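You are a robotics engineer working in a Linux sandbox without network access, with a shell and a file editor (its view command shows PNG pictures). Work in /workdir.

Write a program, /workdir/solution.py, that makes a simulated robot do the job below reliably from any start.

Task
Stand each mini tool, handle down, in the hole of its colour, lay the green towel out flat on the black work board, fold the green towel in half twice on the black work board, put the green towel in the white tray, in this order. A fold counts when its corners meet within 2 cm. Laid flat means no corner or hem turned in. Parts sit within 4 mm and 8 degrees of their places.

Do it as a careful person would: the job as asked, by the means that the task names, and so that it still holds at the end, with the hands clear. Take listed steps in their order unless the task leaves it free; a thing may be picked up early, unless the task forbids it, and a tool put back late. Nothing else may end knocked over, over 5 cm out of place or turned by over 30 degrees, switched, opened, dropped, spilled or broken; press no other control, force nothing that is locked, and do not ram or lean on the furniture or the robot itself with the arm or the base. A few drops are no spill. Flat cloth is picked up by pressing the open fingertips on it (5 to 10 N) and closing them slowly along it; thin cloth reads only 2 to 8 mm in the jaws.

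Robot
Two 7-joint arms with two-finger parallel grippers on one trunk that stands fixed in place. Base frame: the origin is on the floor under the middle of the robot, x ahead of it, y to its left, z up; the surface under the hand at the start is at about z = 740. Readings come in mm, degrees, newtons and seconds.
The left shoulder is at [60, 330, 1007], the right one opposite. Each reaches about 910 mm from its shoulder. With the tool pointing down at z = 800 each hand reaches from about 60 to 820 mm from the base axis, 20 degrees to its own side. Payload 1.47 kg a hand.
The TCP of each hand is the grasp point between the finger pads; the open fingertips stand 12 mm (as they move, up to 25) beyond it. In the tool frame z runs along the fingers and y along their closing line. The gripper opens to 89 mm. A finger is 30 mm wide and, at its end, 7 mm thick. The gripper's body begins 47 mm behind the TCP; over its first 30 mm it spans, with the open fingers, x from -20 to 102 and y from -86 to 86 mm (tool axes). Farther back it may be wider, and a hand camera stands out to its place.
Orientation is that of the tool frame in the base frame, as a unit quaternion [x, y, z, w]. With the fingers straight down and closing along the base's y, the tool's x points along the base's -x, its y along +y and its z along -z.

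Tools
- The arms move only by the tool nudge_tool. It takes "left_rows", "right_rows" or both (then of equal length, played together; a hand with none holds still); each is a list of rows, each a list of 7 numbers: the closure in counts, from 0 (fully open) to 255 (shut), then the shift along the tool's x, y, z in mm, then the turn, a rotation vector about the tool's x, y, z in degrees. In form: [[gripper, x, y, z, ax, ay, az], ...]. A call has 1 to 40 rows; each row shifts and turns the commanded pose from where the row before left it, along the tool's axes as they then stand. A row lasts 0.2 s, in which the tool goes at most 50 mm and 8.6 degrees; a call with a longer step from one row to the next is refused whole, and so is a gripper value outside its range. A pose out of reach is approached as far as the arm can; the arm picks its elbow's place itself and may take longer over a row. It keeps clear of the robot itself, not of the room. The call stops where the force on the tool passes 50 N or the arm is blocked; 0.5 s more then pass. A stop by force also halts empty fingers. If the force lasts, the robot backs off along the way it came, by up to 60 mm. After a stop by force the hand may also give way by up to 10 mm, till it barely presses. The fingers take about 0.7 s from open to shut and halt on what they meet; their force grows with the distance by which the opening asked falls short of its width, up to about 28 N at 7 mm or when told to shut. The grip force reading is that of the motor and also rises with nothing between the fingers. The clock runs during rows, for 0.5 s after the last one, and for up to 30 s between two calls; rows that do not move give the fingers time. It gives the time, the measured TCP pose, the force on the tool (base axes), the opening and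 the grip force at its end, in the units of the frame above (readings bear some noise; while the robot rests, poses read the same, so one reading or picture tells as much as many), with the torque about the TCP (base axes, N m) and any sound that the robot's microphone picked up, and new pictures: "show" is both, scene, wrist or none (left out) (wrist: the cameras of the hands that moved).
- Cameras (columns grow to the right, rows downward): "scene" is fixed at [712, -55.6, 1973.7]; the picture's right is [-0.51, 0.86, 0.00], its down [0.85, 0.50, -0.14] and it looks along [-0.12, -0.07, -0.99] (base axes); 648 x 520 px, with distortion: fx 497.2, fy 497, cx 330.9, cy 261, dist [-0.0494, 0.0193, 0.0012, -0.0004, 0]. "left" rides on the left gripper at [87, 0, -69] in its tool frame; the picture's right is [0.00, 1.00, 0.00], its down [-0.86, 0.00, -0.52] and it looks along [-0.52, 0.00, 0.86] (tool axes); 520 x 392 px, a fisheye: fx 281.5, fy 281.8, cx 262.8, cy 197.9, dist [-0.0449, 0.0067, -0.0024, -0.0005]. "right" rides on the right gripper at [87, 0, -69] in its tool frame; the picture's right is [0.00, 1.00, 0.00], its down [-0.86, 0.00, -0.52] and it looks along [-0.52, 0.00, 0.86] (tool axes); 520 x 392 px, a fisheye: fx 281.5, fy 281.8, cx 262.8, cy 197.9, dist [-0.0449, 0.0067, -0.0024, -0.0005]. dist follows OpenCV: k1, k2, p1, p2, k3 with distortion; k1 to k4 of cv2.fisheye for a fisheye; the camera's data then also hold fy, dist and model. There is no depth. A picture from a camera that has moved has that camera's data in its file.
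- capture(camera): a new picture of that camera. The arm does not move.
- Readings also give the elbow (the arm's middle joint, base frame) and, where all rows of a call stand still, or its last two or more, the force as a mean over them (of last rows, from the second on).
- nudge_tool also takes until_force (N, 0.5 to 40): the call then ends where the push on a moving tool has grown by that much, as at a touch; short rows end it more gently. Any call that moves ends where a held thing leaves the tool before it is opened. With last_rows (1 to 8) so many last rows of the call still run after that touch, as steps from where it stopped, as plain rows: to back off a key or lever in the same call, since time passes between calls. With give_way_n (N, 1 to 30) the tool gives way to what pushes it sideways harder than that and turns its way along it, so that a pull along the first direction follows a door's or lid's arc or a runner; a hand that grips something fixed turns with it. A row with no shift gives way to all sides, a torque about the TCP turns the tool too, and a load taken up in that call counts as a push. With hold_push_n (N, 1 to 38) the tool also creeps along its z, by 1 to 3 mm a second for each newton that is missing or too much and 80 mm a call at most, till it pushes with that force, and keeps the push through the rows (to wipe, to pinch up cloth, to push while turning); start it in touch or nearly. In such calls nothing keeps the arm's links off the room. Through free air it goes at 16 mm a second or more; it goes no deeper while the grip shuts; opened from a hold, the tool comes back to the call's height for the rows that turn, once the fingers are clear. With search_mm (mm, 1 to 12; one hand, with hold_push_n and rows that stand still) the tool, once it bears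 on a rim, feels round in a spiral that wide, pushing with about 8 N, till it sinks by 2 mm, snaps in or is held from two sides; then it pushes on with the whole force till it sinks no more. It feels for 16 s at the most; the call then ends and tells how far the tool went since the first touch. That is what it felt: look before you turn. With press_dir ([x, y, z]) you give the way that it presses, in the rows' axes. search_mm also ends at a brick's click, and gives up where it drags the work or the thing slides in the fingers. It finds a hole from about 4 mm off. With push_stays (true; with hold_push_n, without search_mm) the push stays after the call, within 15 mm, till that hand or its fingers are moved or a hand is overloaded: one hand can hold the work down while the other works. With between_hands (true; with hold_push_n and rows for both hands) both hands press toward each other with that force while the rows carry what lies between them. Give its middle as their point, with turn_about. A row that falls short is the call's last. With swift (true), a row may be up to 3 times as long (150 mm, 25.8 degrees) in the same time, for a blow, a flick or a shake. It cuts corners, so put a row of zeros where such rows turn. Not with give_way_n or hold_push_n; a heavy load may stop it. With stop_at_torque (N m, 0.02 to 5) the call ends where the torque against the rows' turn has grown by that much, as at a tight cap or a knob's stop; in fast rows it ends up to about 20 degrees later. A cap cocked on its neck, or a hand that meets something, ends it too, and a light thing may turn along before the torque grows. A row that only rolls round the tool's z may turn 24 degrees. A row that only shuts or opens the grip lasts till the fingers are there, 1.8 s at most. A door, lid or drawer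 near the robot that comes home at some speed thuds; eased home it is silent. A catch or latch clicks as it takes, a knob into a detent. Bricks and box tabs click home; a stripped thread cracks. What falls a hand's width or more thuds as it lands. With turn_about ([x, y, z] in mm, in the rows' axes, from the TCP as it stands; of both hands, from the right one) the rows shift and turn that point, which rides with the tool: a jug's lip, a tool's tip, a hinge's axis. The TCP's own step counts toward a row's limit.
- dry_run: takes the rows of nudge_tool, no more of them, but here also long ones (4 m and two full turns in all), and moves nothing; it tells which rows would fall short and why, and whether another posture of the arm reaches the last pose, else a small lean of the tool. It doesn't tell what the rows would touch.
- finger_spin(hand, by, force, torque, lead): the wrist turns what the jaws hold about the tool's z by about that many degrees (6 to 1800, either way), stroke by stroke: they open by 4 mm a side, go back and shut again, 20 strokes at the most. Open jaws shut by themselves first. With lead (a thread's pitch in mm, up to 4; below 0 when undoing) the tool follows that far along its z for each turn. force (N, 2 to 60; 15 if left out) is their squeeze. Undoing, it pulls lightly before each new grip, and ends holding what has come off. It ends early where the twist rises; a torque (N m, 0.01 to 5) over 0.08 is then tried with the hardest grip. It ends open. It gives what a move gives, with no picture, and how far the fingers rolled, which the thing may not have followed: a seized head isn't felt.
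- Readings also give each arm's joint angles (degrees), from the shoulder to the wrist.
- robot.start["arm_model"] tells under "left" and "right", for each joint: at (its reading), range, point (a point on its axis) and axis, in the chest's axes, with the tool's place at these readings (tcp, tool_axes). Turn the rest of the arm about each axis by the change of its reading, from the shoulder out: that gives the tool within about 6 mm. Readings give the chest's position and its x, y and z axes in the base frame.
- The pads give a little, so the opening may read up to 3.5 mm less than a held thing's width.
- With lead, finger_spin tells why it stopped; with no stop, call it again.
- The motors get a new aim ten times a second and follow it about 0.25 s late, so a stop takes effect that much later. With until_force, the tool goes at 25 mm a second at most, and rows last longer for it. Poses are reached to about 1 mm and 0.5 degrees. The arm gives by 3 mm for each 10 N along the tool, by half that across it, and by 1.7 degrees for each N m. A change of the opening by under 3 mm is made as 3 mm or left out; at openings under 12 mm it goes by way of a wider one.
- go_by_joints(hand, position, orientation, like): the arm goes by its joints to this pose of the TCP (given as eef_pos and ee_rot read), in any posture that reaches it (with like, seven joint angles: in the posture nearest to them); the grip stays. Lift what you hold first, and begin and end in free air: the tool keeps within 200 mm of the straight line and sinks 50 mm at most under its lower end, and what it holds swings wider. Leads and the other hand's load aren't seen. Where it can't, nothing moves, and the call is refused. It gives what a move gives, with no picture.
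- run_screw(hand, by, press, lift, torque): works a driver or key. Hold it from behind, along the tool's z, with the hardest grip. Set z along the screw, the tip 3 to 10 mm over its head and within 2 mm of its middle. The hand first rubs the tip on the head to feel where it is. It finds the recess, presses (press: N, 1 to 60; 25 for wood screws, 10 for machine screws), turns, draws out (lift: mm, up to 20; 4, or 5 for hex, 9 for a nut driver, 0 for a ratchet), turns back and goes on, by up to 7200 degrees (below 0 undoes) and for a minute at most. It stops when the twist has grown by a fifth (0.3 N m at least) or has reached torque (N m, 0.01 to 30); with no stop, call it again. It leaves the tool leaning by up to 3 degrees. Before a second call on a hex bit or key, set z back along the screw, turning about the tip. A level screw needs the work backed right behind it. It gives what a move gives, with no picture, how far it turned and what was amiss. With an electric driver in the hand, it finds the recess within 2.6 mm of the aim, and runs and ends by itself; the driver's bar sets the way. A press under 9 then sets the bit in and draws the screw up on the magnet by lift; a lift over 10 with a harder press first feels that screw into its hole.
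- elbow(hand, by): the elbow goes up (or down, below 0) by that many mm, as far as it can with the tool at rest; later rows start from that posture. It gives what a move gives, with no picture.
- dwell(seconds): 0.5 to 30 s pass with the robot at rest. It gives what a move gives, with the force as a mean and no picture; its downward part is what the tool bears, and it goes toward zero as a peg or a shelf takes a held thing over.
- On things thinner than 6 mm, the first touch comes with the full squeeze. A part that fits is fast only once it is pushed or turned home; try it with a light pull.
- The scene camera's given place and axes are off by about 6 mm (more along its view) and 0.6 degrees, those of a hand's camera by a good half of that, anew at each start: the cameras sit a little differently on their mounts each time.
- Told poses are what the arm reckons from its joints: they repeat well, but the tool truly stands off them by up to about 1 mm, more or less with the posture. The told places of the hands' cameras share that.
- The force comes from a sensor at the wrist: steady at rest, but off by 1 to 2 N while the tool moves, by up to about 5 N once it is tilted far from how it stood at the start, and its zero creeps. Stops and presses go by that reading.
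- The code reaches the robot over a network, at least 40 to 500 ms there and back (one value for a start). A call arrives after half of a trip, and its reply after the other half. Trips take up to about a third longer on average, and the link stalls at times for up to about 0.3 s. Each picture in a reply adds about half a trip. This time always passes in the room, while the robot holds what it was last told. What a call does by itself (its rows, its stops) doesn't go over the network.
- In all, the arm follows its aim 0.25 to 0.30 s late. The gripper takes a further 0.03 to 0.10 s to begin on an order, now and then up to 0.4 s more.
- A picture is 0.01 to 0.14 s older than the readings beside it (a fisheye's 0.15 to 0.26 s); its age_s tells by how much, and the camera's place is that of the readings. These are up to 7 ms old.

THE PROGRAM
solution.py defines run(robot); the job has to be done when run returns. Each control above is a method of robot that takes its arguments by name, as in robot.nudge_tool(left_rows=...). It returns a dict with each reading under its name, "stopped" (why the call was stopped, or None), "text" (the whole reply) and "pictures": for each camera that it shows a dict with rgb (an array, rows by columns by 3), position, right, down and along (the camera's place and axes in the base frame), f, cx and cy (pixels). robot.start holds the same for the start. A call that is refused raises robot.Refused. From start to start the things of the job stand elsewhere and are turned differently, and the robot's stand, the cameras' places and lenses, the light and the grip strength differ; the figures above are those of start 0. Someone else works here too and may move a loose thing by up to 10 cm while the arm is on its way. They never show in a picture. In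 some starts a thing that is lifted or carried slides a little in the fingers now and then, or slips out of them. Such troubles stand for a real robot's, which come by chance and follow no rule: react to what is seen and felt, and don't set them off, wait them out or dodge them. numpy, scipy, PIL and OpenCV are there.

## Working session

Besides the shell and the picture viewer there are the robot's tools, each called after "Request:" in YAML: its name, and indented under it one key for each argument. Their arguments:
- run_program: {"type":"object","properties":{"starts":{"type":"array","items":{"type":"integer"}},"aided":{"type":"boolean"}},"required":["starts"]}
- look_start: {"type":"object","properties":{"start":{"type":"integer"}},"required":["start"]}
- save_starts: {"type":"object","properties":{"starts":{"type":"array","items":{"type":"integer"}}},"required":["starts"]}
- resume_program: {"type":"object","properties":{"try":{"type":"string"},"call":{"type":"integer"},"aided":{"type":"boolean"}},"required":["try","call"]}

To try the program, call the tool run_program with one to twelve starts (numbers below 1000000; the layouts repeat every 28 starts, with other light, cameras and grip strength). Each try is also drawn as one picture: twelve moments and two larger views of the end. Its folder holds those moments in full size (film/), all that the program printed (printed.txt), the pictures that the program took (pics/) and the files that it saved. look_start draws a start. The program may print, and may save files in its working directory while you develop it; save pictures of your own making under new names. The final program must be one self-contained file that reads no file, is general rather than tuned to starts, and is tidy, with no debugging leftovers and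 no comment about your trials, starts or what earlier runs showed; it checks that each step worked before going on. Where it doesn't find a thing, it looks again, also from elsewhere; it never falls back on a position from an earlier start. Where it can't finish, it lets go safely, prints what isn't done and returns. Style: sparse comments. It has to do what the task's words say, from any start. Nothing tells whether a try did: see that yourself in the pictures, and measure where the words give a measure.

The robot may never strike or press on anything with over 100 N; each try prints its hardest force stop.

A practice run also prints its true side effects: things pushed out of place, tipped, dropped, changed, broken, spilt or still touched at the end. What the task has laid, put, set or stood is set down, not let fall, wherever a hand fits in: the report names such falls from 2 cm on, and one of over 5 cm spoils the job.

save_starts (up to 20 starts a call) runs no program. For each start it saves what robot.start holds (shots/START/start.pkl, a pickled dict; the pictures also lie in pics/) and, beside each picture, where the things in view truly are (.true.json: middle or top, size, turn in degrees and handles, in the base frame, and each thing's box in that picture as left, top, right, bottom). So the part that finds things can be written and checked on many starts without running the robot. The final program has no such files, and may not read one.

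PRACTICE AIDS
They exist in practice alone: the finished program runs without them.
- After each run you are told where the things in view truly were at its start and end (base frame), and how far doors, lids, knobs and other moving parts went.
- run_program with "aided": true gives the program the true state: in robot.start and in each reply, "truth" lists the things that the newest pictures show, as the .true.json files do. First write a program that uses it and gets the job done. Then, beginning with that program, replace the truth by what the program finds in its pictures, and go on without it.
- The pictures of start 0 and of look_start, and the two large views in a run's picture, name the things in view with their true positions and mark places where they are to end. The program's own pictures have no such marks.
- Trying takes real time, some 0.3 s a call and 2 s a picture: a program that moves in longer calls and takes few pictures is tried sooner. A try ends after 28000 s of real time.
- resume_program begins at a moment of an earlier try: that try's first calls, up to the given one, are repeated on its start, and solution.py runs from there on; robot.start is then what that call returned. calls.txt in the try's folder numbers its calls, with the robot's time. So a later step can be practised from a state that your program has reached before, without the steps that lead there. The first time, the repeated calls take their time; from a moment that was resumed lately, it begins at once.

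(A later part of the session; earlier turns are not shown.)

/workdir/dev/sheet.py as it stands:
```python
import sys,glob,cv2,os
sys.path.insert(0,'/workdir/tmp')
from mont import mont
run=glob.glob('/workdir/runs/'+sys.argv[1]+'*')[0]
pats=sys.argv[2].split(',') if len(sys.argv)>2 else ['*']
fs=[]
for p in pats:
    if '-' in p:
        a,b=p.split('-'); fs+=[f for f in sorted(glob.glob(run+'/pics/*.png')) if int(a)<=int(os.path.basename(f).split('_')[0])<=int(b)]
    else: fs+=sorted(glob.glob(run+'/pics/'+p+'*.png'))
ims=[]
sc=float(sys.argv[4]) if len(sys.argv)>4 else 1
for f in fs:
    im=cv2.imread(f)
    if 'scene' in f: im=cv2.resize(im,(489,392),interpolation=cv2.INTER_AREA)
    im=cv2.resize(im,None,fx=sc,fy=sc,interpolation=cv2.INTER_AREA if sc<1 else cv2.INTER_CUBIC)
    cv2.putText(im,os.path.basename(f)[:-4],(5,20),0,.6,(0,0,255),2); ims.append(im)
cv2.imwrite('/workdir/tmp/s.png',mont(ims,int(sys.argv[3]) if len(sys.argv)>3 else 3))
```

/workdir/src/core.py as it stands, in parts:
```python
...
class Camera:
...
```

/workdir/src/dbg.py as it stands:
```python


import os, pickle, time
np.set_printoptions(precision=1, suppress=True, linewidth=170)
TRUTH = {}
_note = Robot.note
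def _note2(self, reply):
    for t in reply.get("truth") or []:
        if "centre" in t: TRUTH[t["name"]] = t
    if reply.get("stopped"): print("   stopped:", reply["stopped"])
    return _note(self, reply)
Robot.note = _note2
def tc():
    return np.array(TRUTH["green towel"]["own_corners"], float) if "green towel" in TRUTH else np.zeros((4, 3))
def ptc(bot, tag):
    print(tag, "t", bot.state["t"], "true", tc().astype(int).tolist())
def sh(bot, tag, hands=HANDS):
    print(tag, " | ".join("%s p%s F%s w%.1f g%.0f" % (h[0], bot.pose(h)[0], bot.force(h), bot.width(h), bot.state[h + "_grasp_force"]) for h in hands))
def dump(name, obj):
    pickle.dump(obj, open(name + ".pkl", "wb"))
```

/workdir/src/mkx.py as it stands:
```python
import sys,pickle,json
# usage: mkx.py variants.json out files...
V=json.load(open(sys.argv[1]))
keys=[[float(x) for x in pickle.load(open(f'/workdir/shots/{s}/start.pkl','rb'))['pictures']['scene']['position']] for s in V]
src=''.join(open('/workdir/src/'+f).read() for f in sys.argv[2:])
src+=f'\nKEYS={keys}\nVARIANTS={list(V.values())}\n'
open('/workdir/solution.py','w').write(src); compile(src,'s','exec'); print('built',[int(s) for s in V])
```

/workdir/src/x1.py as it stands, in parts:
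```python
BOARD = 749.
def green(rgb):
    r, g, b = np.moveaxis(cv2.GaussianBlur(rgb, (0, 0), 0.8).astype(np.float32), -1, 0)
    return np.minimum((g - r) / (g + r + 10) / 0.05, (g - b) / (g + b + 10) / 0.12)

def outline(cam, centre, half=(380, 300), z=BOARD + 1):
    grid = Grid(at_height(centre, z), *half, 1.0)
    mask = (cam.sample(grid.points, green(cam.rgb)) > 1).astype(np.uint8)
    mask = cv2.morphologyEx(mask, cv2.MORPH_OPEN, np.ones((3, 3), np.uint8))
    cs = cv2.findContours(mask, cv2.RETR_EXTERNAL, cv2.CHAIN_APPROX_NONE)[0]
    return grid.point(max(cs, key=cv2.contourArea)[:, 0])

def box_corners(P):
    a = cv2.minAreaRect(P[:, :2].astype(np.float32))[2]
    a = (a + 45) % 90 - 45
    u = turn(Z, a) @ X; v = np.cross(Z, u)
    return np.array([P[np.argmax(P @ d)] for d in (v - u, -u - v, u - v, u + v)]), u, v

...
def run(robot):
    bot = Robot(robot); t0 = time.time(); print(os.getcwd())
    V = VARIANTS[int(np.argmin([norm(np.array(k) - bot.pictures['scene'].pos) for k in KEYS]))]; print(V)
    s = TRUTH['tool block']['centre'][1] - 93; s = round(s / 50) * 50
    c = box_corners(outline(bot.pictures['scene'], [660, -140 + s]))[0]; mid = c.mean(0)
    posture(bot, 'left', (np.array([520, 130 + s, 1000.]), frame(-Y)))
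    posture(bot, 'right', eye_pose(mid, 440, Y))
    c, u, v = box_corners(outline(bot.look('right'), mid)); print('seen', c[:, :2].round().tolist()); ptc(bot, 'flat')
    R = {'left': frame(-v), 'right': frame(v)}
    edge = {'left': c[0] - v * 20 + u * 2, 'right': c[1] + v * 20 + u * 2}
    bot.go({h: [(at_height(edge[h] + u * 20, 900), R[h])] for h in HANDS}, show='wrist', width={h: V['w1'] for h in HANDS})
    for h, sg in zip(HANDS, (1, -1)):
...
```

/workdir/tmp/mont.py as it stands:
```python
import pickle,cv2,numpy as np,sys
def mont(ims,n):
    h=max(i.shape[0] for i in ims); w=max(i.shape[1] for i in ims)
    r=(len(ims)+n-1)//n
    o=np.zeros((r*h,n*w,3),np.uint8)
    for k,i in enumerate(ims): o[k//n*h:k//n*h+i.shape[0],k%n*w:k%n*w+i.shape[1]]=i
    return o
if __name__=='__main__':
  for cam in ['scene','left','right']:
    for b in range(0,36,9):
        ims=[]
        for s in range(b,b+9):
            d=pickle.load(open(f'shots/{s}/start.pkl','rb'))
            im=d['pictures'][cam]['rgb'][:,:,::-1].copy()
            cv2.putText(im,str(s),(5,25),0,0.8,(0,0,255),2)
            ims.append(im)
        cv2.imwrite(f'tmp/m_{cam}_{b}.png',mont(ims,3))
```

```bash
cd /workdir/src; python3 - <<'E'
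s=open('x1.py').read()
a=s.index('def green(rgb)'); b=s.index('def outline')
s=s[:a]+'''def green(rgb):
    r, g, b = np.moveaxis(cv2.GaussianBlur(rgb.astype(np.float32), (0, 0), 0.8), -1, 0)
    over_red, over_blue = (g - r) / (g + r + 10), (g - b) / (g + b + 10)
    hue = (over_red + 0.6 * over_blue > 0.085) & (over_red > -0.005) & (over_blue > 0.05)
    chroma = np.where(hue, g - 0.62 * r - 0.38 * b, 0)
    return chroma / (0.45 * cv2.dilate(chroma, np.ones((5, 5), np.uint8)) + 1)

'''+s[b:]
s=s.replace("s = TRUTH['tool block']['centre'][1] - 93; s = round(s / 50) * 50","s = round((TRUTH['black work board']['centre'][1] + 135) / 50) * 50")
open('x1.py','w').write(s)
E
python3 mkx.py v.json core.py dbg.py x1.py
cd /workdir; python3 - <<'E'
import pickle,numpy as np,json
exec(open('solution.py').read())
for s in range(28):
    d=pickle.load(open(f'shots/{s}/start.pkl','rb')); T={t['name']:t for t in json.load(open(f'shots/{s}/pics/000_scene.true.json'))['things'] if 'centre' in t}
    off=round((T['black work board']['centre'][1]+135)/50)*50
    c=box_corners(outline(Camera(d['pictures']['scene']),[660,-140+off]))[0]
    print(s,off,(c-np.array(T['green towel']['own_corners']))[:,:2].astype(int).tolist(), np.array(T['green towel']['own_corners'])[:,:2].astype(int).tolist(), len(T))
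E
```

```text
built [20, 13, 1, 2, 11, 12, 15, 16]
0 0 [[-2, -6], [-4, -2], [-9, -2], [-10, -5]] [[427, 11], [468, -287], [887, -232], [846, 65]] 12
1 0 [[11, -3], [13, -2], [11, 0], [11, 0]] [[512, -18], [506, -318], [929, -331], [934, -31]] 12
2 0 [[-1, -9], [-1, -8], [-4, -6], [-5, -10]] [[466, -32], [502, -329], [922, -284], [886, 14]] 12
3 -50 [[16, -5], [8, 0], [3, 1], [3, -2]] [[407, -82], [476, -373], [888, -279], [818, 13]] 11
4 0 [[-1, -25], [2, -13], [-7, -10], [-10, -18]] [[402, 14], [425, -285], [846, -256], [822, 44]] 12Traceback (most recent call last):
  File "<stdin>", line 5, in <module>
KeyError: 'black work board'
```

```bash
cd /workdir; python3 - <<'E'
import pickle,numpy as np,json
S={}
for s in range(40):
    T={}
    for c in ('left','right','scene'): T.update({t['name']:t for t in json.load(open(f'shots/{s}/pics/000_{c}.true.json'))['things'] if 'centre' in t})
    S[s]=round((T['mini trowel']['centre'][1]-230)/50)*50 if 'mini trowel' in T else None
    if len(T)<12: print(s,list(T))
print(S); json.dump(S,open('src/S.json','w'))
E
cd src; sed -i "s/s = round((TRUTH\['black work board'\]\['centre'\]\[1\] + 135) \/ 50) \* 50/s = V['s']/" x1.py
python3 - <<'E'
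s=open('mkx.py').read()
s=s.replace("keys=","S=json.load(open('/workdir/src/S.json'))\nfor k in V: V[k]['s']=S[str(int(k)%28)]; V[k]['start']=int(k)\nkeys=")
open('mkx.py','w').write(s)
E
python3 mkx.py v.json core.py dbg.py x1.py; tail -2 ../solution.py
```

```text
3 ['mini trowel', 'mini dibber', 'mini rake', 'mini brush', 'mini spade', 'mini lifter', 'mini tamper', 'mini pick', 'green towel', 'tool block', 'black work board']
5 ['mini trowel', 'mini dibber', 'mini rake', 'mini brush', 'mini spade', 'mini lifter', 'mini tamper', 'mini pick', 'green towel']
6 ['mini trowel', 'mini dibber', 'mini rake', 'mini brush', 'mini spade', 'mini lifter', 'mini tamper', 'mini pick', 'green towel', 'white tray', 'black work board']
7 ['mini trowel', 'mini dibber', 'mini rake', 'mini brush', 'mini spade', 'mini lifter', 'mini tamper', 'mini pick', 'green towel', 'tool block', 'black work board']
11 ['mini trowel', 'mini dibber', 'mini rake', 'mini brush', 'mini spade', 'mini lifter', 'mini tamper', 'mini pick', 'green towel']
15 ['mini trowel', 'mini dibber', 'mini rake', 'mini brush', 'mini spade', 'mini lifter', 'mini tamper', 'mini pick', 'green towel', 'tool block', 'black work board']
16 ['mini trowel', 'mini dibber', 'mini rake', 'mini brush', 'mini spade', 'mini lifter', 'mini tamper', 'mini pick', 'green towel', 'tool block']
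19 ['mini trowel', 'mini dibber', 'mini rake', 'mini brush', 'mini spade', 'mini lifter', 'mini tamper', 'mini pick', 'green towel', 'black work board', 'tool block']
20 ['mini trowel', 'mini dibber', 'mini rake', 'mini brush', 'mini spade', 'mini lifter', 'mini tamper', 'mini pick', 'green towel', 'black work board', 'tool block']
21 ['mini trowel', 'mini dibber', 'mini rake', 'mini brush', 'mini spade', 'mini lifter', 'mini tamper', 'mini pick', 'green towel']
22 ['mini trowel', 'mini dibber', 'mini rake', 'mini brush', 'mini spade', 'mini lifter', 'mini tamper', 'mini pick', 'green towel', 'white tray', 'black work board']
23 ['mini trowel', 'mini dibber', 'mini rake', 'mini brush', 'mini spade', 'mini lifter', 'mini tamper', 'mini pick', 'green towel', 'black work board']
24 ['mini trowel', 'mini dibber', 'mini rake', 'mini brush', 'mini spade', 'mini lifter', 'mini tamper', 'mini pick', 'green towel', 'tool block']
25 ['mini trowel', 'mini dibber', 'mini rake', 'mini brush', 'mini spade', 'mini lifter', 'mini tamper', 'mini pick', 'green towel', 'tool block']
26 ['mini trowel', 'mini dibber', 'mini rake', 'mini brush', 'mini spade', 'mini lifter', 'mini tamper', 'mini pick', 'green towel']
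30 ['mini trowel', 'mini dibber', 'mini rake', 'mini brush', 'mini spade', 'mini lifter', 'mini tamper', 'mini pick', 'green towel', 'tool block', 'black work board']
33 ['mini trowel', 'mini dibber', 'mini rake', 'mini brush', 'mini spade', 'mini lifter', 'mini tamper', 'mini pick', 'green towel']
34 ['mini trowel', 'mini dibber', 'mini rake', 'mini brush', 'mini spade', 'mini lifter', 'mini tamper', 'mini pick', 'green towel', 'black work board', 'white tray']
35 ['mini trowel', 'mini dibber', 'mini rake', 'mini brush', 'mini spade', 'mini lifter', 'mini tamper', 'mini pick', 'green towel', 'tool block', 'black work board']
36 ['mini trowel', 'mini dibber', 'mini rake', 'mini brush', 'mini spade', 'mini lifter', 'mini tamper', 'mini pick', 'green towel', 'white tray', 'black work board']
39 ['mini trowel', 'mini dibber', 'mini rake', 'mini brush', 'mini spade', 'mini lifter', 'mini tamper', 'mini pick', 'green towel', 'tool block', 'black work board']
{0: 0, 1: 0, 2: 0, 3: -50, 4: 0, 5: 100, 6: 0, 7: 0, 8: 0, 9: 0, 10: 0, 11: 0, 12: -100, 13: 0, 14: -100, 15: -50, 16: -100, 17: 0, 18: 0, 19: -50, 20: 0, 21: 0, 22: 0, 23: 0, 24: 50, 25: 50, 26: -100, 27: 50, 28: 0, 29: 0, 30: 0, 31: -50, 32: 0, 33: 100, 34: 0, 35: 0, 36: 0, 37: 0, 38: 0, 39: 0}
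built [20, 13, 1, 2, 11, 12, 15, 16]
KEYS=[[924.4, 175.5, 2040.1], [919.8, -82.9, 2049.7], [904.2, -47.8, 1937.6], [647.3, -33.9, 2122.1], [878.5, -343.9, 2009.0], [562.9, -576.1, 2287.7], [503.4, -442.9, 2022.3], [494.3, -334.4, 1975.0]]
VARIANTS=[{'w1': 40, 'o1': 8, 't1': 2, 'w2': 50, 't2': 3, 'rel': 0, 'lean2': 20, 's': 0, 'start': 20}, {'w1': 30, 'o1': 6, 't1': 2, 'w2': 50, 't2': 8, 'rel': 0, 'lean2': 20, 's': 0, 'start': 13}, {'w1': 40, 'o1': -10, 't1': 0, 'w2': 40, 't2': 5, 'rel': 0, 'lean2': 20, 's': 0, 'start': 1}, {'w1': 46, 'o1': 12, 't1': 4, 'w2': 44, 't2': 3, 'rel': 0, 'lean2': 20, 's': 0, 'start': 2}, {'w1': 40, 'o1': 8, 't1': 2, 'w2': 50, 't2': 8, 'rel': 1, 'lean2': 20, 's': 0, 'start': 11}, {'w1': 30, 'o1': 6, 't1': 2, 'w2': 40, 't2': 5, 'rel': 1, 'lean2': 20, 's': -100, 'start': 12}, {'w1': 40, 'o1': -10, 't1': 0, 'w2': 44, 't2': 3, 'rel': 1, 'lean2': 20, 's': -50, 'start': 15}, {'w1': 46, 'o1': 12, 't1': 4, 'w2': 50, 't2': 3, 'rel': 1, 'lean2': 20, 's': -100, 'start': 16}]
```

Request:
run_program:
  starts: [20,13,1,2,11,12,15,16]
  aided: true

```text
start 20: the program crashed; ended at 31 s after 14 calls; force stops 0; side effects: none; picture: runs/010_start20/film.png
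truly, at the start (base frame, mm): mini trowel middle [485.0, 230.0, 756.0], turned 179.0 degrees; mini dibber middle [529.0, 234.0, 756.0], turned 179.0 degrees; mini rake middle [573.0, 232.0, 758.0], turned 179.0 degrees; mini brush middle [617.0, 236.0, 756.0], turned 178.0 degrees; mini spade middle [661.0, 234.0, 756.0], turned 179.0 degrees; mini lifter middle [705.0, 233.0, 756.0], turned 179.0 degrees; mini tamper middle [749.0, 238.0, 756.0], turned 179.0 degrees; mini pick middle [793.0, 232.0, 756.0], turned 180.0 degrees; green towel middle [650.0, -157.0, 750.0], its own corners [[425.0, -15.0, 745.0], [444.0, -315.0, 752.0], [866.0, -292.0, 750.0], [846.0, 7.0, 750.0]], 100% lying open; black work board top [725.0, -135.0, 749.0], turned -90.0 degrees; tray top [625.0, -460.0, 753.0], turned -90.0 degrees; black work board middle [725.0, -135.0, 744.0], turned -90.0 degrees; tool block middle [640.0, 93.0, 769.0], turned 0.0 degrees
truly, at the end (base frame, mm): mini trowel middle [485.0, 230.0, 756.0], turned 179.0 degrees; mini dibber middle [529.0, 234.0, 756.0], turned 179.0 degrees; mini rake middle [573.0, 232.0, 758.0], turned 179.0 degrees; mini brush middle [617.0, 236.0, 756.0], turned 178.0 degrees; mini spade middle [661.0, 234.0, 756.0], turned 179.0 degrees; mini lifter middle [705.0, 233.0, 756.0], turned 179.0 degrees; mini tamper middle [749.0, 238.0, 756.0], turned 179.0 degrees; mini pick middle [793.0, 232.0, 756.0], turned 180.0 degrees; green towel middle [625.0, -226.0, 755.0], its own corners [[475.0, -251.0, 750.0], [729.0, -340.0, 756.0], [782.0, -339.0, 750.0], [737.0, -43.0, 750.0]], 60% lying open; black work board top [725.0, -135.0, 749.0], turned -90.0 degrees; tray top [625.0, -460.0, 753.0], turned -90.0 degrees;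 black work board middle [725.0, -135.0, 744.0], turned -90.0 degrees; tool block middle [640.0, 93.0, 769.0], turned 0.0 degrees; white tray middle [625.0, -460.0, 764.0], turned -90.0 degrees
10_start20
{'w1': 40, 'o1': 8, 't1': 2, 'w2': 50, 't2': 3, 'rel': 0, 'lean2': 20, 's': 0, 'start': 20}
seen [[420.0, -14.0], [435.0, -313.0], [859.0, -290.0], [839.0, 11.0]]
flat t 7.5 true [[425, -15, 745], [444, -315, 752], [866, -292, 750], [846, 7, 750]]
left corner [428.5 -22.1 750. ]
right corner [ 438.5 -316.2  750. ]
pinched l p[459.8 -42.4 775. ] F[-1.9  0.2  7.1] w0.0 g22 | r p[ 467.2 -295.   775.4] F[-1.3 -0.4  6.5] w1.6 g27
   stopped: stopped in row 2 (left hand): the held thing left the tool; the commanded pose is now the measured one
raised l p[458.7 -40.3 795.3] F[-0.2  0.3  0.1] w0.0 g23 | r p[ 466.3 -295.3  796.4] F[-0.1  0.   0. ] w1.6 g28
far {'left': array([739., -50., 750.]), 'right': array([ 754., -345.,  750.])}
up t 19.6 true [[337, -119, 741], [412, -308, 935], [762, -345, 750], [745, -49, 750]]
left lean 24
right lean 0
down t 25.0 true [[475, -251, 750], [724, -343, 769], [784, -340, 750], [740, -44, 750]]
fold1 t 28.0 true [[475, -251, 750], [729, -340, 756], [782, -339, 750], [737, -43, 750]]
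GAP1 [-262. -208.    0.] [-53.  -1.   6.] real 98.66665053367615
seen [[498.0, -88.0], [572.0, -375.0], [778.0, -340.0], [732.0, -40.0]]
Traceback (most recent call last):
  File "solution.py", line 369, in run
    posture(bot, 'right', over['right'], [-30, 45, 45, 90, -40, 70, 30])
    ~~~~~~~^^^^^^^^^^^^^^^^^^^^^^^^^^^^^^^^^^^^^^^^^^^^^^^^^^^^^^^^^^^^^
  File "solution.py", line 300, in posture
    bot.by_joints(h, pose, best[1])
    ~~~~~~~~~~~~~^^^^^^^^^^^^^^^^^^
  File "solution.py", line 245, in by_joints
    self.note(self.api.go_by_joints(hand=h, position=[float(c) for c in pose[0]],
              ~~~~~~~~~~~~~~~~~~~~~^^^^^^^^^^^^^^^^^^^^^^^^^^^^^^^^^^^^^^^^^^^^^^
Refused: it found no way there; nothing moved

start 13: the program ran to its end; ended at 69 s after 24 calls; force stops 0; side effects: none; picture: runs/010_start13/film.png
truly, at the start (base frame, mm): mini trowel middle [485.0, 230.0, 756.0], turned 179.0 degrees; mini dibber middle [529.0, 234.0, 756.0], turned 179.0 degrees; mini rake middle [573.0, 232.0, 758.0], turned 179.0 degrees; mini brush middle [617.0, 236.0, 756.0], turned 178.0 degrees; mini spade middle [661.0, 234.0, 756.0], turned 179.0 degrees; mini lifter middle [705.0, 233.0, 756.0], turned 179.0 degrees; mini tamper middle [749.0, 238.0, 756.0], turned 179.0 degrees; mini pick middle [793.0, 232.0, 756.0], turned 180.0 degrees; green towel middle [654.0, -160.0, 750.0], its own corners [[422.0, -30.0, 744.0], [456.0, -328.0, 752.0], [876.0, -284.0, 750.0], [842.0, 14.0, 750.0]], 100% lying open; black work board top [725.0, -135.0, 749.0], turned -90.0 degrees; tray top [625.0, -460.0, 753.0], turned -90.0 degrees; black work board middle [725.0, -135.0, 744.0], turned -90.0 degrees; tool block middle [640.0, 93.0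, 769.0], turned 0.0 degrees; white tray middle [625.0, -460.0, 764.0], turned -90.0 degrees
truly, at the end (base frame, mm): mini trowel middle [485.0, 230.0, 756.0], turned 179.0 degrees; mini dibber middle [529.0, 234.0, 756.0], turned 179.0 degrees; mini rake middle [573.0, 232.0, 758.0], turned 179.0 degrees; mini brush middle [617.0, 236.0, 756.0], turned 178.0 degrees; mini spade middle [661.0, 234.0, 756.0], turned 179.0 degrees; mini lifter middle [705.0, 233.0, 756.0], turned 179.0 degrees; mini tamper middle [749.0, 238.0, 756.0], turned 179.0 degrees; mini pick middle [793.0, 232.0, 756.0], turned 180.0 degrees; green towel middle [618.0, -257.0, 759.0], its own corners [[480.0, -262.0, 750.0], [728.0, -343.0, 768.0], [778.0, -346.0, 754.0], [651.0, -95.0, 750.0]], 43% lying open; black work board top [725.0, -135.0, 749.0], turned -90.0 degrees; tray top [625.0, -461.0, 753.0], turned -90.0 degrees; white tray middle [625.0, -461.0, 764.0], turned -90.0 degrees; black work board middle [725.0, -135.0, 744.0], turned -90.0 degrees; tool block middle [640.0, 93.0, 769.0], turned 0.0 degrees
/workdir/runs/010_start13
{'w1': 30, 'o1': 6, 't1': 2, 'w2': 50, 't2': 8, 'rel': 0, 'lean2': 20, 's': 0, 'start': 13}
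seen [[425.0, -36.0], [452.0, -328.0], [866.0, -282.0], [831.0, 7.0]]
flat t 7.9 true [[422, -30, 744], [456, -328, 752], [876, -284, 750], [842, 14, 750]]
left corner [428.6 -32.2 750. ]
right corner [ 452.8 -329.4  750. ]
pinched l p[451.2 -52.4 775. ] F[-1.9 -0.2  6.5] w0.4 g1 | r p[ 473.7 -307.7  774. ] F[-1.5 -0.3  6.7] w2.1 g4
raised l p[450.3 -51.1 795.2] F[0.1 0.1 0.3] w0.0 g0 | r p[ 472.1 -307.9  795.6] F[ 0.1 -0.2 -0.5] w2.1 g4
far {'left': array([723., -57., 750.]), 'right': array([ 742., -351.,  750.])}
up t 24.9 true [[312, -112, 742], [405, -311, 934], [759, -349, 756], [730, -53, 750]]
left lean 24
right lean 0
down t 31.0 true [[479, -277, 750], [723, -349, 772], [782, -345, 752], [725, -51, 750]]
fold1 t 35.0 true [[476, -276, 750], [729, -342, 768], [777, -346, 753], [724, -51, 750]]
GAP1 [-248. -225.    0.] [-48.   4.  15.] real 126.18054556846619
seen [[491.0, -112.0], [571.0, -389.0], [769.0, -346.0], [716.0, -56.0]]
left edge [ 530.2 -105.2  750. ]
right edge [689.7 -53.8 750. ]
pinched l p[ 533.3 -142.9  779.8] F[-0.1  1.5  6.9] w2.3 g11 | r p[698.1 -89.6 772.9] F[-0.3  0.8  7. ] w0.0 g14
raised l p[ 532.5 -141.9  800.1] F[ 0.2 -0.2  0. ] w2.3 g11 | r p[697.  -91.5 792.7] F[ 0.2 -0.4 -0.3] w0.0 g14
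raised t 54.5 true [[476, -274, 750], [729, -342, 767], [777, -347, 754], [708, -63, 750]]
up t 57.7 true [[481, -260, 751], [728, -343, 768], [778, -346, 755], [652, -93, 750]]
down t 60.2 true [[480, -260, 750], [728, -343, 768], [778, -346, 755], [648, -98, 750]]
fold2 t 64.4 true [[480, -262, 750], [728, -343, 768], [778, -346, 754], [651, -95, 750]]
GAP2 [-248.   81.  -18.] [-127.  251.   -4.] [-171. -167.    0.] [-50.   3.  14.] real 224.34847211837769
seen [[481.0, -247.0], [565.0, -371.0], [775.0, -340.0], [651.0, -94.0]]

start 1: the program crashed; ended at 3 s after 2 calls; force stops 0; side effects: none; picture: runs/010_start1/film.png
truly, at the start (base frame, mm): mini trowel middle [485.0, 230.0, 756.0], turned 179.0 degrees; mini dibber middle [529.0, 234.0, 756.0], turned 179.0 degrees; mini rake middle [573.0, 232.0, 758.0], turned 179.0 degrees; mini brush middle [617.0, 236.0, 756.0], turned 178.0 degrees; mini spade middle [661.0, 234.0, 756.0], turned 179.0 degrees; mini lifter middle [705.0, 233.0, 756.0], turned 179.0 degrees; mini tamper middle [749.0, 238.0, 756.0], turned 179.0 degrees; mini pick middle [793.0, 232.0, 756.0], turned 180.0 degrees; green towel middle [725.0, -178.0, 750.0], its own corners [[512.0, -18.0, 750.0], [506.0, -318.0, 752.0], [929.0, -331.0, 750.0], [934.0, -31.0, 750.0]], 100% lying open; black work board top [725.0, -135.0, 749.0], turned -90.0 degrees; tray top [625.0, -460.0, 753.0], turned -90.0 degrees; tool block middle [640.0, 93.0, 769.0], turned 0.0 degrees; white tray middle [625.0, -460.0, 764.0], turned -90.0 degrees; black work board middle [725.0, -135.0, 744.0], turned -90.0 degrees
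truly, at the end (base frame, mm): mini trowel middle [485.0, 230.0, 756.0], turned 179.0 degrees; mini dibber middle [529.0, 234.0, 756.0], turned 179.0 degrees; mini rake middle [573.0, 232.0, 758.0], turned 179.0 degrees; mini brush middle [617.0, 236.0, 756.0], turned 178.0 degrees; mini spade middle [661.0, 234.0, 756.0], turned 179.0 degrees; mini lifter middle [705.0, 233.0, 756.0], turned 179.0 degrees; mini tamper middle [749.0, 238.0, 756.0], turned 179.0 degrees; mini pick middle [793.0, 232.0, 756.0], turned 180.0 degrees; green towel middle [725.0, -178.0, 750.0], its own corners [[512.0, -18.0, 750.0], [506.0, -318.0, 752.0], [929.0, -331.0, 750.0], [934.0, -31.0, 750.0]], 100% lying open; black work board top [725.0, -135.0, 749.0], turned -90.0 degrees; tray top [625.0, -460.0, 753.0], turned -90.0 degrees; tool block middle [640.0, 93.0, 769.0], turned 0.0 degrees; black work board middle [725.0, -135.0, 744.0], turned -90.0 degrees; white tray middle [625.0, -460.0, 764.0], turned -90.0 degrees
/workdir/runs/010_start1
{'w1': 40, 'o1': -10, 't1': 0, 'w2': 40, 't2': 5, 'rel': 0, 'lean2': 20, 's': 0, 'start': 1}
Traceback (most recent call last):
  File "solution.py", line 333, in run
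    posture(bot, 'right', eye_pose(mid, 440, Y))
    ~~~~~~~^^^^^^^^^^^^^^^^^^^^^^^^^^^^^^^^^^^^^
  File "solution.py", line 300, in posture
    bot.by_joints(h, pose, best[1])
    ~~~~~~~~~~~~~^^^^^^^^^^^^^^^^^^
  File "solution.py", line 245, in by_joints
    self.note(self.api.go_by_joints(hand=h, position=[float(c) for c in pose[0]],
              ~~~~~~~~~~~~~~~~~~~~~^^^^^^^^^^^^^^^^^^^^^^^^^^^^^^^^^^^^^^^^^^^^^^
Refused: it found no way there; nothing moved

start 2: the program crashed; ended at 33 s after 14 calls; force stops 0; side effects: none; picture: runs/010_start2/film.png
truly, at the start (base frame, mm): mini trowel middle [485.0, 230.0, 756.0], turned 179.0 degrees; mini dibber middle [529.0, 234.0, 756.0], turned 179.0 degrees; mini rake middle [573.0, 232.0, 758.0], turned 179.0 degrees; mini brush middle [617.0, 236.0, 756.0], turned 178.0 degrees; mini spade middle [661.0, 234.0, 756.0], turned 179.0 degrees; mini lifter middle [705.0, 233.0, 756.0], turned 179.0 degrees; mini tamper middle [749.0, 238.0, 756.0], turned 179.0 degrees; mini pick middle [793.0, 232.0, 756.0], turned 180.0 degrees; green towel middle [699.0, -161.0, 750.0], its own corners [[466.0, -32.0, 750.0], [502.0, -329.0, 752.0], [922.0, -284.0, 750.0], [886.0, 14.0, 750.0]], 100% lying open; black work board top [725.0, -135.0, 749.0], turned -90.0 degrees; tray top [625.0, -460.0, 753.0], turned -90.0 degrees; black work board middle [725.0, -135.0, 744.0], turned -90.0 degrees; white tray middle [625.0, -460.0, 764.0], turned -90.0 degrees; tool block middle [640.0, 93.0, 769.0], turned 0.0 degrees
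truly, at the end (base frame, mm): mini trowel middle [485.0, 230.0, 756.0], turned 179.0 degrees; mini dibber middle [529.0, 234.0, 756.0], turned 179.0 degrees; mini rake middle [573.0, 232.0, 758.0], turned 179.0 degrees; mini brush middle [617.0, 236.0, 756.0], turned 178.0 degrees; mini spade middle [661.0, 234.0, 756.0], turned 179.0 degrees; mini lifter middle [705.0, 233.0, 756.0], turned 179.0 degrees; mini tamper middle [749.0, 238.0, 756.0], turned 179.0 degrees; mini pick middle [793.0, 232.0, 756.0], turned 180.0 degrees; green towel middle [645.0, -235.0, 756.0], its own corners [[514.0, -274.0, 750.0], [748.0, -362.0, 755.0], [784.0, -346.0, 750.0], [743.0, -50.0, 750.0]], 55% lying open; black work board top [725.0, -135.0, 749.0], turned -90.0 degrees; tray top [625.0, -469.0, 753.0], turned -93.0 degrees; black work board middle [725.0, -135.0, 744.0], turned -90.0 degrees; tool block middle [640.0, 93.0, 769.0], turned 0.0 degrees; white tray middle [625.0, -469.0, 764.0], turned -93.0 degrees
 -26.0], [503.0, -325.0], [925.0, -277.0], [887.0, 20.0]]
flat t 7.5 true [[466, -32, 750], [502, -329, 752], [922, -284, 750], [886, 14, 750]]
left corner [469.8 -40.2 750. ]
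right corner [ 502.7 -324.4  750. ]
pinched l p[503.6 -58.6 774.7] F[-1.2 -0.7  5.9] w0.0 g22 | r p[ 532.2 -301.7  774.8] F[-1.8 -0.6  7.6] w1.2 g28
   stopped: stopped in row 2 (left hand): the held thing left the tool; the commanded pose is now the measured one
raised l p[503. -57. 795.] F[ 0.1  0.  -0.1] w0.0 g23 | r p[ 530.2 -301.3  795.3] F[-0.1  0.  -0.7] w0.9 g28
far {'left': array([743., -55., 750.]), 'right': array([ 790., -345.,  750.])}
up t 20.5 true [[332, -110, 741], [415, -320, 928], [778, -348, 755], [747, -51, 750]]
left lean 28
right lean 8
   stopped: stopped in row 25 (right hand): the held thing left the tool; the commanded pose is now the measured one
down t 26.9 true [[518, -275, 750], [757, -362, 753], [783, -347, 750], [746, -50, 750]]
fold1 t 30.0 true [[514, -274, 750], [748, -362, 755], [784, -346, 750], [743, -50, 750]]
GAP1 [-229. -224.    0.] [-36. -16.   5.] real 112.64519691467285
seen [[549.0, -76.0], [574.0, -374.0], [788.0, -340.0], [749.0, -49.0]]
Traceback (most recent call last):
  File "solution.py", line 369, in run
    posture(bot, 'right', over['right'], [-30, 45, 45, 90, -40, 70, 30])
    ~~~~~~~^^^^^^^^^^^^^^^^^^^^^^^^^^^^^^^^^^^^^^^^^^^^^^^^^^^^^^^^^^^^^
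  File "solution.py", line 300, in posture
    bot.by_joints(h, pose, best[1])
    ~~~~~~~~~~~~~^^^^^^^^^^^^^^^^^^
  File "solution.py", line 245, in by_joints
    self.note(self.api.go_by_joints(hand=h, position=[float(c) for c in pose[0]],
              ~~~~~~~~~~~~~~~~~~~~~^^^^^^^^^^^^^^^^^^^^^^^^^^^^^^^^^^^^^^^^^^^^^^
Refused: it found no way there; nothing moved

start 11: the program ran to its end; ended at 57 s after 24 calls; force stops 0; side effects: none; picture: runs/010_start11/film.png
truly, at the start (base frame, mm): mini trowel middle [485.0, 230.0, 756.0], turned 179.0 degrees; mini dibber middle [529.0, 234.0, 756.0], turned 179.0 degrees; mini rake middle [573.0, 232.0, 758.0], turned 179.0 degrees; mini brush middle [617.0, 236.0, 756.0], turned 178.0 degrees; mini spade middle [661.0, 234.0, 756.0], turned 179.0 degrees; mini lifter middle [705.0, 233.0, 756.0], turned 179.0 degrees; mini tamper middle [749.0, 238.0, 756.0], turned 179.0 degrees; mini pick middle [793.0, 232.0, 756.0], turned 180.0 degrees; green towel middle [680.0, -180.0, 750.0], its own corners [[477.0, -7.0, 750.0], [453.0, -306.0, 752.0], [874.0, -345.0, 750.0], [898.0, -46.0, 750.0]], 100% lying open; black work board top [725.0, -135.0, 749.0], turned -90.0 degrees; tray top [625.0, -460.0, 753.0], turned -90.0 degrees
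truly, at the end (base frame, mm): mini trowel middle [485.0, 230.0, 756.0], turned 179.0 degrees; mini dibber middle [529.0, 234.0, 756.0], turned 179.0 degrees; mini rake middle [573.0, 232.0, 758.0], turned 179.0 degrees; mini brush middle [617.0, 236.0, 756.0], turned 178.0 degrees; mini spade middle [661.0, 234.0, 756.0], turned 179.0 degrees; mini lifter middle [705.0, 233.0, 756.0], turned 179.0 degrees; mini tamper middle [749.0, 238.0, 756.0], turned 179.0 degrees; mini pick middle [793.0, 232.0, 756.0], turned 180.0 degrees; green towel middle [595.0, -227.0, 754.0], its own corners [[705.0, -287.0, 761.0], [700.0, -290.0, 752.0], [710.0, -295.0, 750.0], [593.0, -113.0, 750.0]], 31% lying open; black work board top [725.0, -135.0, 749.0], turned -90.0 degrees; tray top [625.0, -460.0, 753.0], turned -90.0 degrees; black work board middle [725.0, -135.0, 744.0], turned -90.0 degrees; white tray middle [625.0, -460.0, 764.0], turned -90.0 degrees; tool block middle [640.0, 93.0, 769.0], turned 0.0 degrees
/workdir/runs/010_start11
{'w1': 40, 'o1': 8, 't1': 2, 'w2': 50, 't2': 8, 'rel': 1, 'lean2': 20, 's': 0, 'start': 11}
seen [[478.0, -13.0], [455.0, -306.0], [866.0, -342.0], [891.0, -51.0]]
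flat t 7.3 true [[477, -7, 750], [453, -306, 752], [874, -345, 750], [898, -46, 750]]
left corner [484.1  -7.6 750. ]
right corner [ 450.9 -308.8  750. ]
pinched l p[511.8 -33.8 774.8] F[-2.1 -0.5  7.5] w2.3 g28 | r p[ 483.  -291.4  775.1] F[-1.   2.2  5.3] w2.3 g28
raised l p[511.1 -32.1 794.8] F[ 0.  -2.5  0.2] w2.3 g28 | r p[ 481.6 -291.2  796.2] F[0.5 3.1 0. ] w2.3 g28
far {'left': array([691.,   3., 750.]), 'right': array([ 699., -298.,  750.])}
up t 19.9 true [[413, -19, 924], [413, -303, 931], [713, -298, 750], [699, 2, 750]]
left lean 8
right lean 0
down t 24.7 true [[662, -1, 759], [670, -286, 766], [708, -298, 750], [699, 2, 750]]
fold1 t 28.2 true [[703, -8, 759], [697, -289, 761], [709, -298, 750], [699, 2, 750]]
GAP1 [  4. -10.   9.] [-12.   9.  11.] real 113.77440667152405
seen [[495.0, -9.0], [500.0, -305.0], [705.0, -296.0], [701.0, -6.0]]
left edge [535.   -9.5 750. ]
right edge [675.9   3.2 750. ]
pinched l p[531.3 -47.  778.8] F[0.4 2.1 6.9] w3.1 g28 | r p[677.7 -32.6 775.6] F[-0.2  1.8  6.5] w2.0 g10
raised l p[530.5 -46.1 799. ] F[0.9 0.6 0.3] w3.1 g28 | r p[676.6 -33.8 795.2] F[ 0.1 -0.3  0. ] w2.0 g9
raised t 44.6 true [[697, -35, 787], [697, -293, 761], [709, -302, 750], [687, -5, 750]]
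up t 47.3 true [[697, -140, 878], [697, -287, 761], [710, -296, 750], [595, -59, 750]]
down t 50.3 true [[701, -261, 780], [700, -288, 756], [710, -295, 750], [594, -112, 750]]
fold2 t 53.3 true [[705, -286, 762], [700, -290, 752], [710, -295, 750], [593, -113, 750]]
GAP2 [ 5.  4. 10.] [-117.  182.    0.] [ 112. -173.   12.] [-10.   5.   2.] real 209.87090492248535
seen [[489.0, -183.0], [501.0, -321.0], [704.0, -288.0], [687.0, -126.0]]

start 12: the program crashed; ended at 3 s after 2 calls; force stops 0; side effects: none; picture: runs/010_start12/film.png
truly, at the start (base frame, mm): mini trowel middle [485.0, 130.0, 756.0], turned 179.0 degrees; mini dibber middle [529.0, 134.0, 756.0], turned 179.0 degrees; mini rake middle [573.0, 132.0, 758.0], turned 179.0 degrees; mini brush middle [617.0, 136.0, 756.0], turned 178.0 degrees; mini spade middle [661.0, 134.0, 756.0], turned 179.0 degrees; mini lifter middle [705.0, 133.0, 756.0], turned 179.0 degrees; mini tamper middle [749.0, 138.0, 756.0], turned 179.0 degrees; mini pick middle [793.0, 132.0, 756.0], turned 180.0 degrees; green towel middle [725.0, -255.0, 750.0], its own corners [[531.0, -73.0, 750.0], [492.0, -370.0, 752.0], [911.0, -429.0, 750.0], [949.0, -132.0, 750.0]], 100% lying open; black work board top [725.0, -235.0, 749.0], turned -90.0 degrees; tray top [625.0, -560.0, 753.0], turned -90.0 degrees; tool block middle [640.0, -7.0, 769.0], turned 0.0 degrees; white tray middle [625.0, -560.0, 764.0], turned -90.0 degrees; black work board middle [725.0, -235.0, 744.0], turned -90.0 degrees
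truly, at the end (base frame, mm): mini trowel middle [485.0, 130.0, 756.0], turned 179.0 degrees; mini dibber middle [529.0, 134.0, 756.0], turned 179.0 degrees; mini rake middle [573.0, 132.0, 758.0], turned 179.0 degrees; mini brush middle [617.0, 136.0, 756.0], turned 178.0 degrees; mini spade middle [661.0, 134.0, 756.0], turned 179.0 degrees; mini lifter middle [705.0, 133.0, 756.0], turned 179.0 degrees; mini tamper middle [749.0, 138.0, 756.0], turned 179.0 degrees; mini pick middle [793.0, 132.0, 756.0], turned 180.0 degrees; green towel middle [725.0, -255.0, 750.0], its own corners [[531.0, -73.0, 750.0], [492.0, -370.0, 752.0], [911.0, -429.0, 750.0], [949.0, -132.0, 750.0]], 100% lying open; black work board top [725.0, -235.0, 749.0], turned -90.0 degrees; tray top [625.0, -560.0, 753.0], turned -90.0 degrees; tool block middle [640.0, -7.0, 769.0], turned 0.0 degrees; white tray middle [625.0, -560.0, 764.0], turned -90.0 degrees; black work board middle [725.0, -235.0, 744.0], turned -90.0 degrees
/workdir/runs/010_start12
{'w1': 30, 'o1': 6, 't1': 2, 'w2': 40, 't2': 5, 'rel': 1, 'lean2': 20, 's': -100, 'start': 12}
Traceback (most recent call last):
  File "solution.py", line 333, in run
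    posture(bot, 'right', eye_pose(mid, 440, Y))
    ~~~~~~~^^^^^^^^^^^^^^^^^^^^^^^^^^^^^^^^^^^^^
  File "solution.py", line 300, in posture
    bot.by_joints(h, pose, best[1])
    ~~~~~~~~~~~~~^^^^^^^^^^^^^^^^^^
  File "solution.py", line 245, in by_joints
    self.note(self.api.go_by_joints(hand=h, position=[float(c) for c in pose[0]],
              ~~~~~~~~~~~~~~~~~~~~~^^^^^^^^^^^^^^^^^^^^^^^^^^^^^^^^^^^^^^^^^^^^^^
Refused: it found no way there; nothing moved

start 15: the program crashed; ended at 5 s after 2 calls; force stops 0; side effects: none; picture: runs/010_start15/film.png
truly, at the start (base frame, mm): mini trowel middle [485.0, 180.0, 756.0], turned 179.0 degrees; mini dibber middle [529.0, 184.0, 756.0], turned 179.0 degrees; mini rake middle [573.0, 182.0, 758.0], turned 179.0 degrees; mini brush middle [617.0, 186.0, 756.0], turned 178.0 degrees; mini spade middle [661.0, 184.0, 756.0], turned 179.0 degrees; mini lifter middle [705.0, 183.0, 756.0], turned 179.0 degrees; mini tamper middle [749.0, 188.0, 756.0], turned 179.0 degrees; mini pick middle [793.0, 182.0, 756.0], turned 180.0 degrees; green towel middle [706.0, -193.0, 750.0], its own corners [[494.0, -31.0, 750.0], [486.0, -331.0, 752.0], [908.0, -348.0, 750.0], [917.0, -47.0, 750.0]], 100% lying open; black work board top [725.0, -185.0, 749.0], turned -90.0 degrees; tray top [625.0, -510.0, 753.0], turned -90.0 degrees; tool block middle [640.0, 43.0, 769.0], turned 0.0 degrees; black work board middle [725.0, -185.0, 744.0], turned -90.0 degrees
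truly, at the end (base frame, mm): mini trowel middle [485.0, 180.0, 756.0], turned 179.0 degrees; mini dibber middle [529.0, 184.0, 756.0], turned 179.0 degrees; mini rake middle [573.0, 182.0, 758.0], turned 179.0 degrees; mini brush middle [617.0, 186.0, 756.0], turned 178.0 degrees; mini spade middle [661.0, 184.0, 756.0], turned 179.0 degrees; mini lifter middle [705.0, 183.0, 756.0], turned 179.0 degrees; mini tamper middle [749.0, 188.0, 756.0], turned 179.0 degrees; mini pick middle [793.0, 182.0, 756.0], turned 180.0 degrees; green towel middle [706.0, -193.0, 750.0], its own corners [[494.0, -31.0, 750.0], [486.0, -331.0, 752.0], [908.0, -348.0, 750.0], [917.0, -47.0, 750.0]], 100% lying open; black work board top [725.0, -185.0, 749.0], turned -90.0 degrees; tray top [625.0, -510.0, 753.0], turned -90.0 degrees; tool block middle [640.0, 43.0, 769.0], turned 0.0 degrees; black work board middle [725.0, -185.0, 744.0], turned -90.0 degrees
/workdir/runs/010_start15
{'w1': 40, 'o1': -10, 't1': 0, 'w2': 44, 't2': 3, 'rel': 1, 'lean2': 20, 's': -50, 'start': 15}
Traceback (most recent call last):
  File "solution.py", line 333, in run
    posture(bot, 'right', eye_pose(mid, 440, Y))
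    ~~~~~~~^^^^^^^^^^^^^^^^^^^^^^^^^^^^^^^^^^^^^
  File "solution.py", line 300, in posture
    bot.by_joints(h, pose, best[1])
    ~~~~~~~~~~~~~^^^^^^^^^^^^^^^^^^
  File "solution.py", line 245, in by_joints
    self.note(self.api.go_by_joints(hand=h, position=[float(c) for c in pose[0]],
              ~~~~~~~~~~~~~~~~~~~~~^^^^^^^^^^^^^^^^^^^^^^^^^^^^^^^^^^^^^^^^^^^^^^
Refused: it found no way there; nothing moved

start 16: the program ran to its end; ended at 60 s after 24 calls; force stops 0; side effects: none; picture: runs/010_start16/film.png
truly, at the start (base frame, mm): mini trowel middle [485.0, 130.0, 756.0], turned 179.0 degrees; mini dibber middle [529.0, 134.0, 756.0], turned 179.0 degrees; mini rake middle [573.0, 132.0, 758.0], turned 179.0 degrees; mini brush middle [617.0, 136.0, 756.0], turned 178.0 degrees; mini spade middle [661.0, 133.0, 756.0], turned 179.0 degrees; mini lifter middle [705.0, 133.0, 756.0], turned 179.0 degrees; mini tamper middle [749.0, 137.0, 756.0], turned 179.0 degrees; mini pick middle [793.0, 132.0, 756.0], turned 180.0 degrees; green towel middle [664.0, -220.0, 750.0], its own corners [[437.0, -80.0, 750.0], [459.0, -380.0, 752.0], [881.0, -354.0, 750.0], [859.0, -54.0, 750.0]], 100% lying open; black work board top [725.0, -235.0, 749.0], turned -90.0 degrees; tray top [625.0, -560.0, 753.0], turned -90.0 degrees; tool block middle [640.0, -7.0, 769.0], turned 0.0 degrees
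truly, at the end (base frame, mm): mini trowel middle [485.0, 130.0, 756.0], turned 179.0 degrees; mini dibber middle [529.0, 134.0, 756.0], turned 179.0 degrees; mini rake middle [573.0, 132.0, 758.0], turned 179.0 degrees; mini brush middle [617.0, 136.0, 756.0], turned 178.0 degrees; mini spade middle [661.0, 133.0, 756.0], turned 179.0 degrees; mini lifter middle [705.0, 133.0, 756.0], turned 179.0 degrees; mini tamper middle [749.0, 137.0, 756.0], turned 179.0 degrees; mini pick middle [793.0, 132.0, 756.0], turned 180.0 degrees; green towel middle [599.0, -285.0, 757.0], its own corners [[664.0, -259.0, 767.0], [705.0, -367.0, 752.0], [741.0, -363.0, 750.0], [600.0, -149.0, 750.0]], 40% lying open; black work board top [725.0, -235.0, 749.0], turned -90.0 degrees; tray top [625.0, -560.0, 753.0], turned -90.0 degrees; black work board middle [725.0, -235.0, 744.0], turned -90.0 degrees; white tray middle [625.0, -560.0, 764.0], turned -90.0 degrees; tool block middle [640.0, -7.0, 769.0], turned 0.0 degrees
/workdir/runs/010_start16
{'w1': 46, 'o1': 12, 't1': 4, 'w2': 50, 't2': 3, 'rel': 1, 'lean2': 20, 's': -100, 'start': 16}
seen [[437.0, -79.0], [458.0, -375.0], [876.0, -348.0], [854.0, -52.0]]
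flat t 6.0 true [[437, -80, 750], [459, -380, 752], [881, -354, 750], [859, -54, 750]]
left corner [437.1 -79.4 750. ]
right corner [ 458.9 -377.4  750. ]
pinched l p[468.9 -98.7 775. ] F[-0.9 -1.7  5.3] w3.9 g4 | r p[ 489.  -355.4  774.8] F[-1.6  0.4  6.3] w0.8 g28
raised l p[467.9 -97.1 795.5] F[ 0.1 -0.3  0. ] w2.1 g28 | r p[ 488.7 -355.   796.8] F[-0.4  0.6 -0.3] w0.8 g28
far {'left': array([684., -74., 750.]), 'right': array([ 730., -369.,  750.])}
up t 20.7 true [[415, -126, 939], [414, -417, 926], [742, -372, 750], [697, -75, 750]]
left lean 16
right lean 0
down t 26.1 true [[652, -89, 773], [700, -378, 762], [742, -372, 750], [697, -75, 750]]
fold1 t 30.6 true [[680, -92, 753], [706, -374, 752], [742, -372, 750], [697, -75, 750]]
GAP1 [-17. -17.   3.] [-36.  -2.   2.] real 112.37788367271423
seen [[484.0, -100.0], [510.0, -391.0], [736.0, -367.0], [693.0, -74.0]]
left edge [ 524.8 -102.7  750. ]
right edge [668.3 -75.  750. ]
pinched l p[ 525.3 -140.5  778.4] F[1.5 0.9 7. ] w3.6 g28 | r p[ 673.5 -110.   777.7] F[-1.3  2.1  6.6] w8.3 g9
raised l p[ 523.6 -140.4  797.7] F[ 0.  -0.3  0.3] w3.6 g27 | r p[ 672.6 -112.   797.3] F[-0.2  0.3 -0.2] w1.6 g28
raised t 48.4 true [[684, -110, 768], [706, -372, 752], [742, -370, 750], [686, -82, 750]]
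up t 51.0 true [[699, -208, 850], [706, -367, 752], [741, -363, 750], [601, -148, 750]]
down t 52.8 true [[704, -253, 823], [705, -367, 752], [741, -363, 750], [599, -158, 750]]
fold2 t 56.1 true [[664, -259, 768], [705, -367, 752], [741, -363, 750], [600, -149, 750]]
GAP2 [-41. 108.  16.] [-141.  214.    0.] [  64. -110.   18.] [-36.  -4.   2.] real 213.68541812896729
seen [[505.0, -229.0], [522.0, -409.0], [741.0, -360.0], [707.0, -172.0]]
```

```bash
cd /workdir; python3 dev/sheet.py 010_start11 1-99 5 0.75
```

```text
(no output)
```

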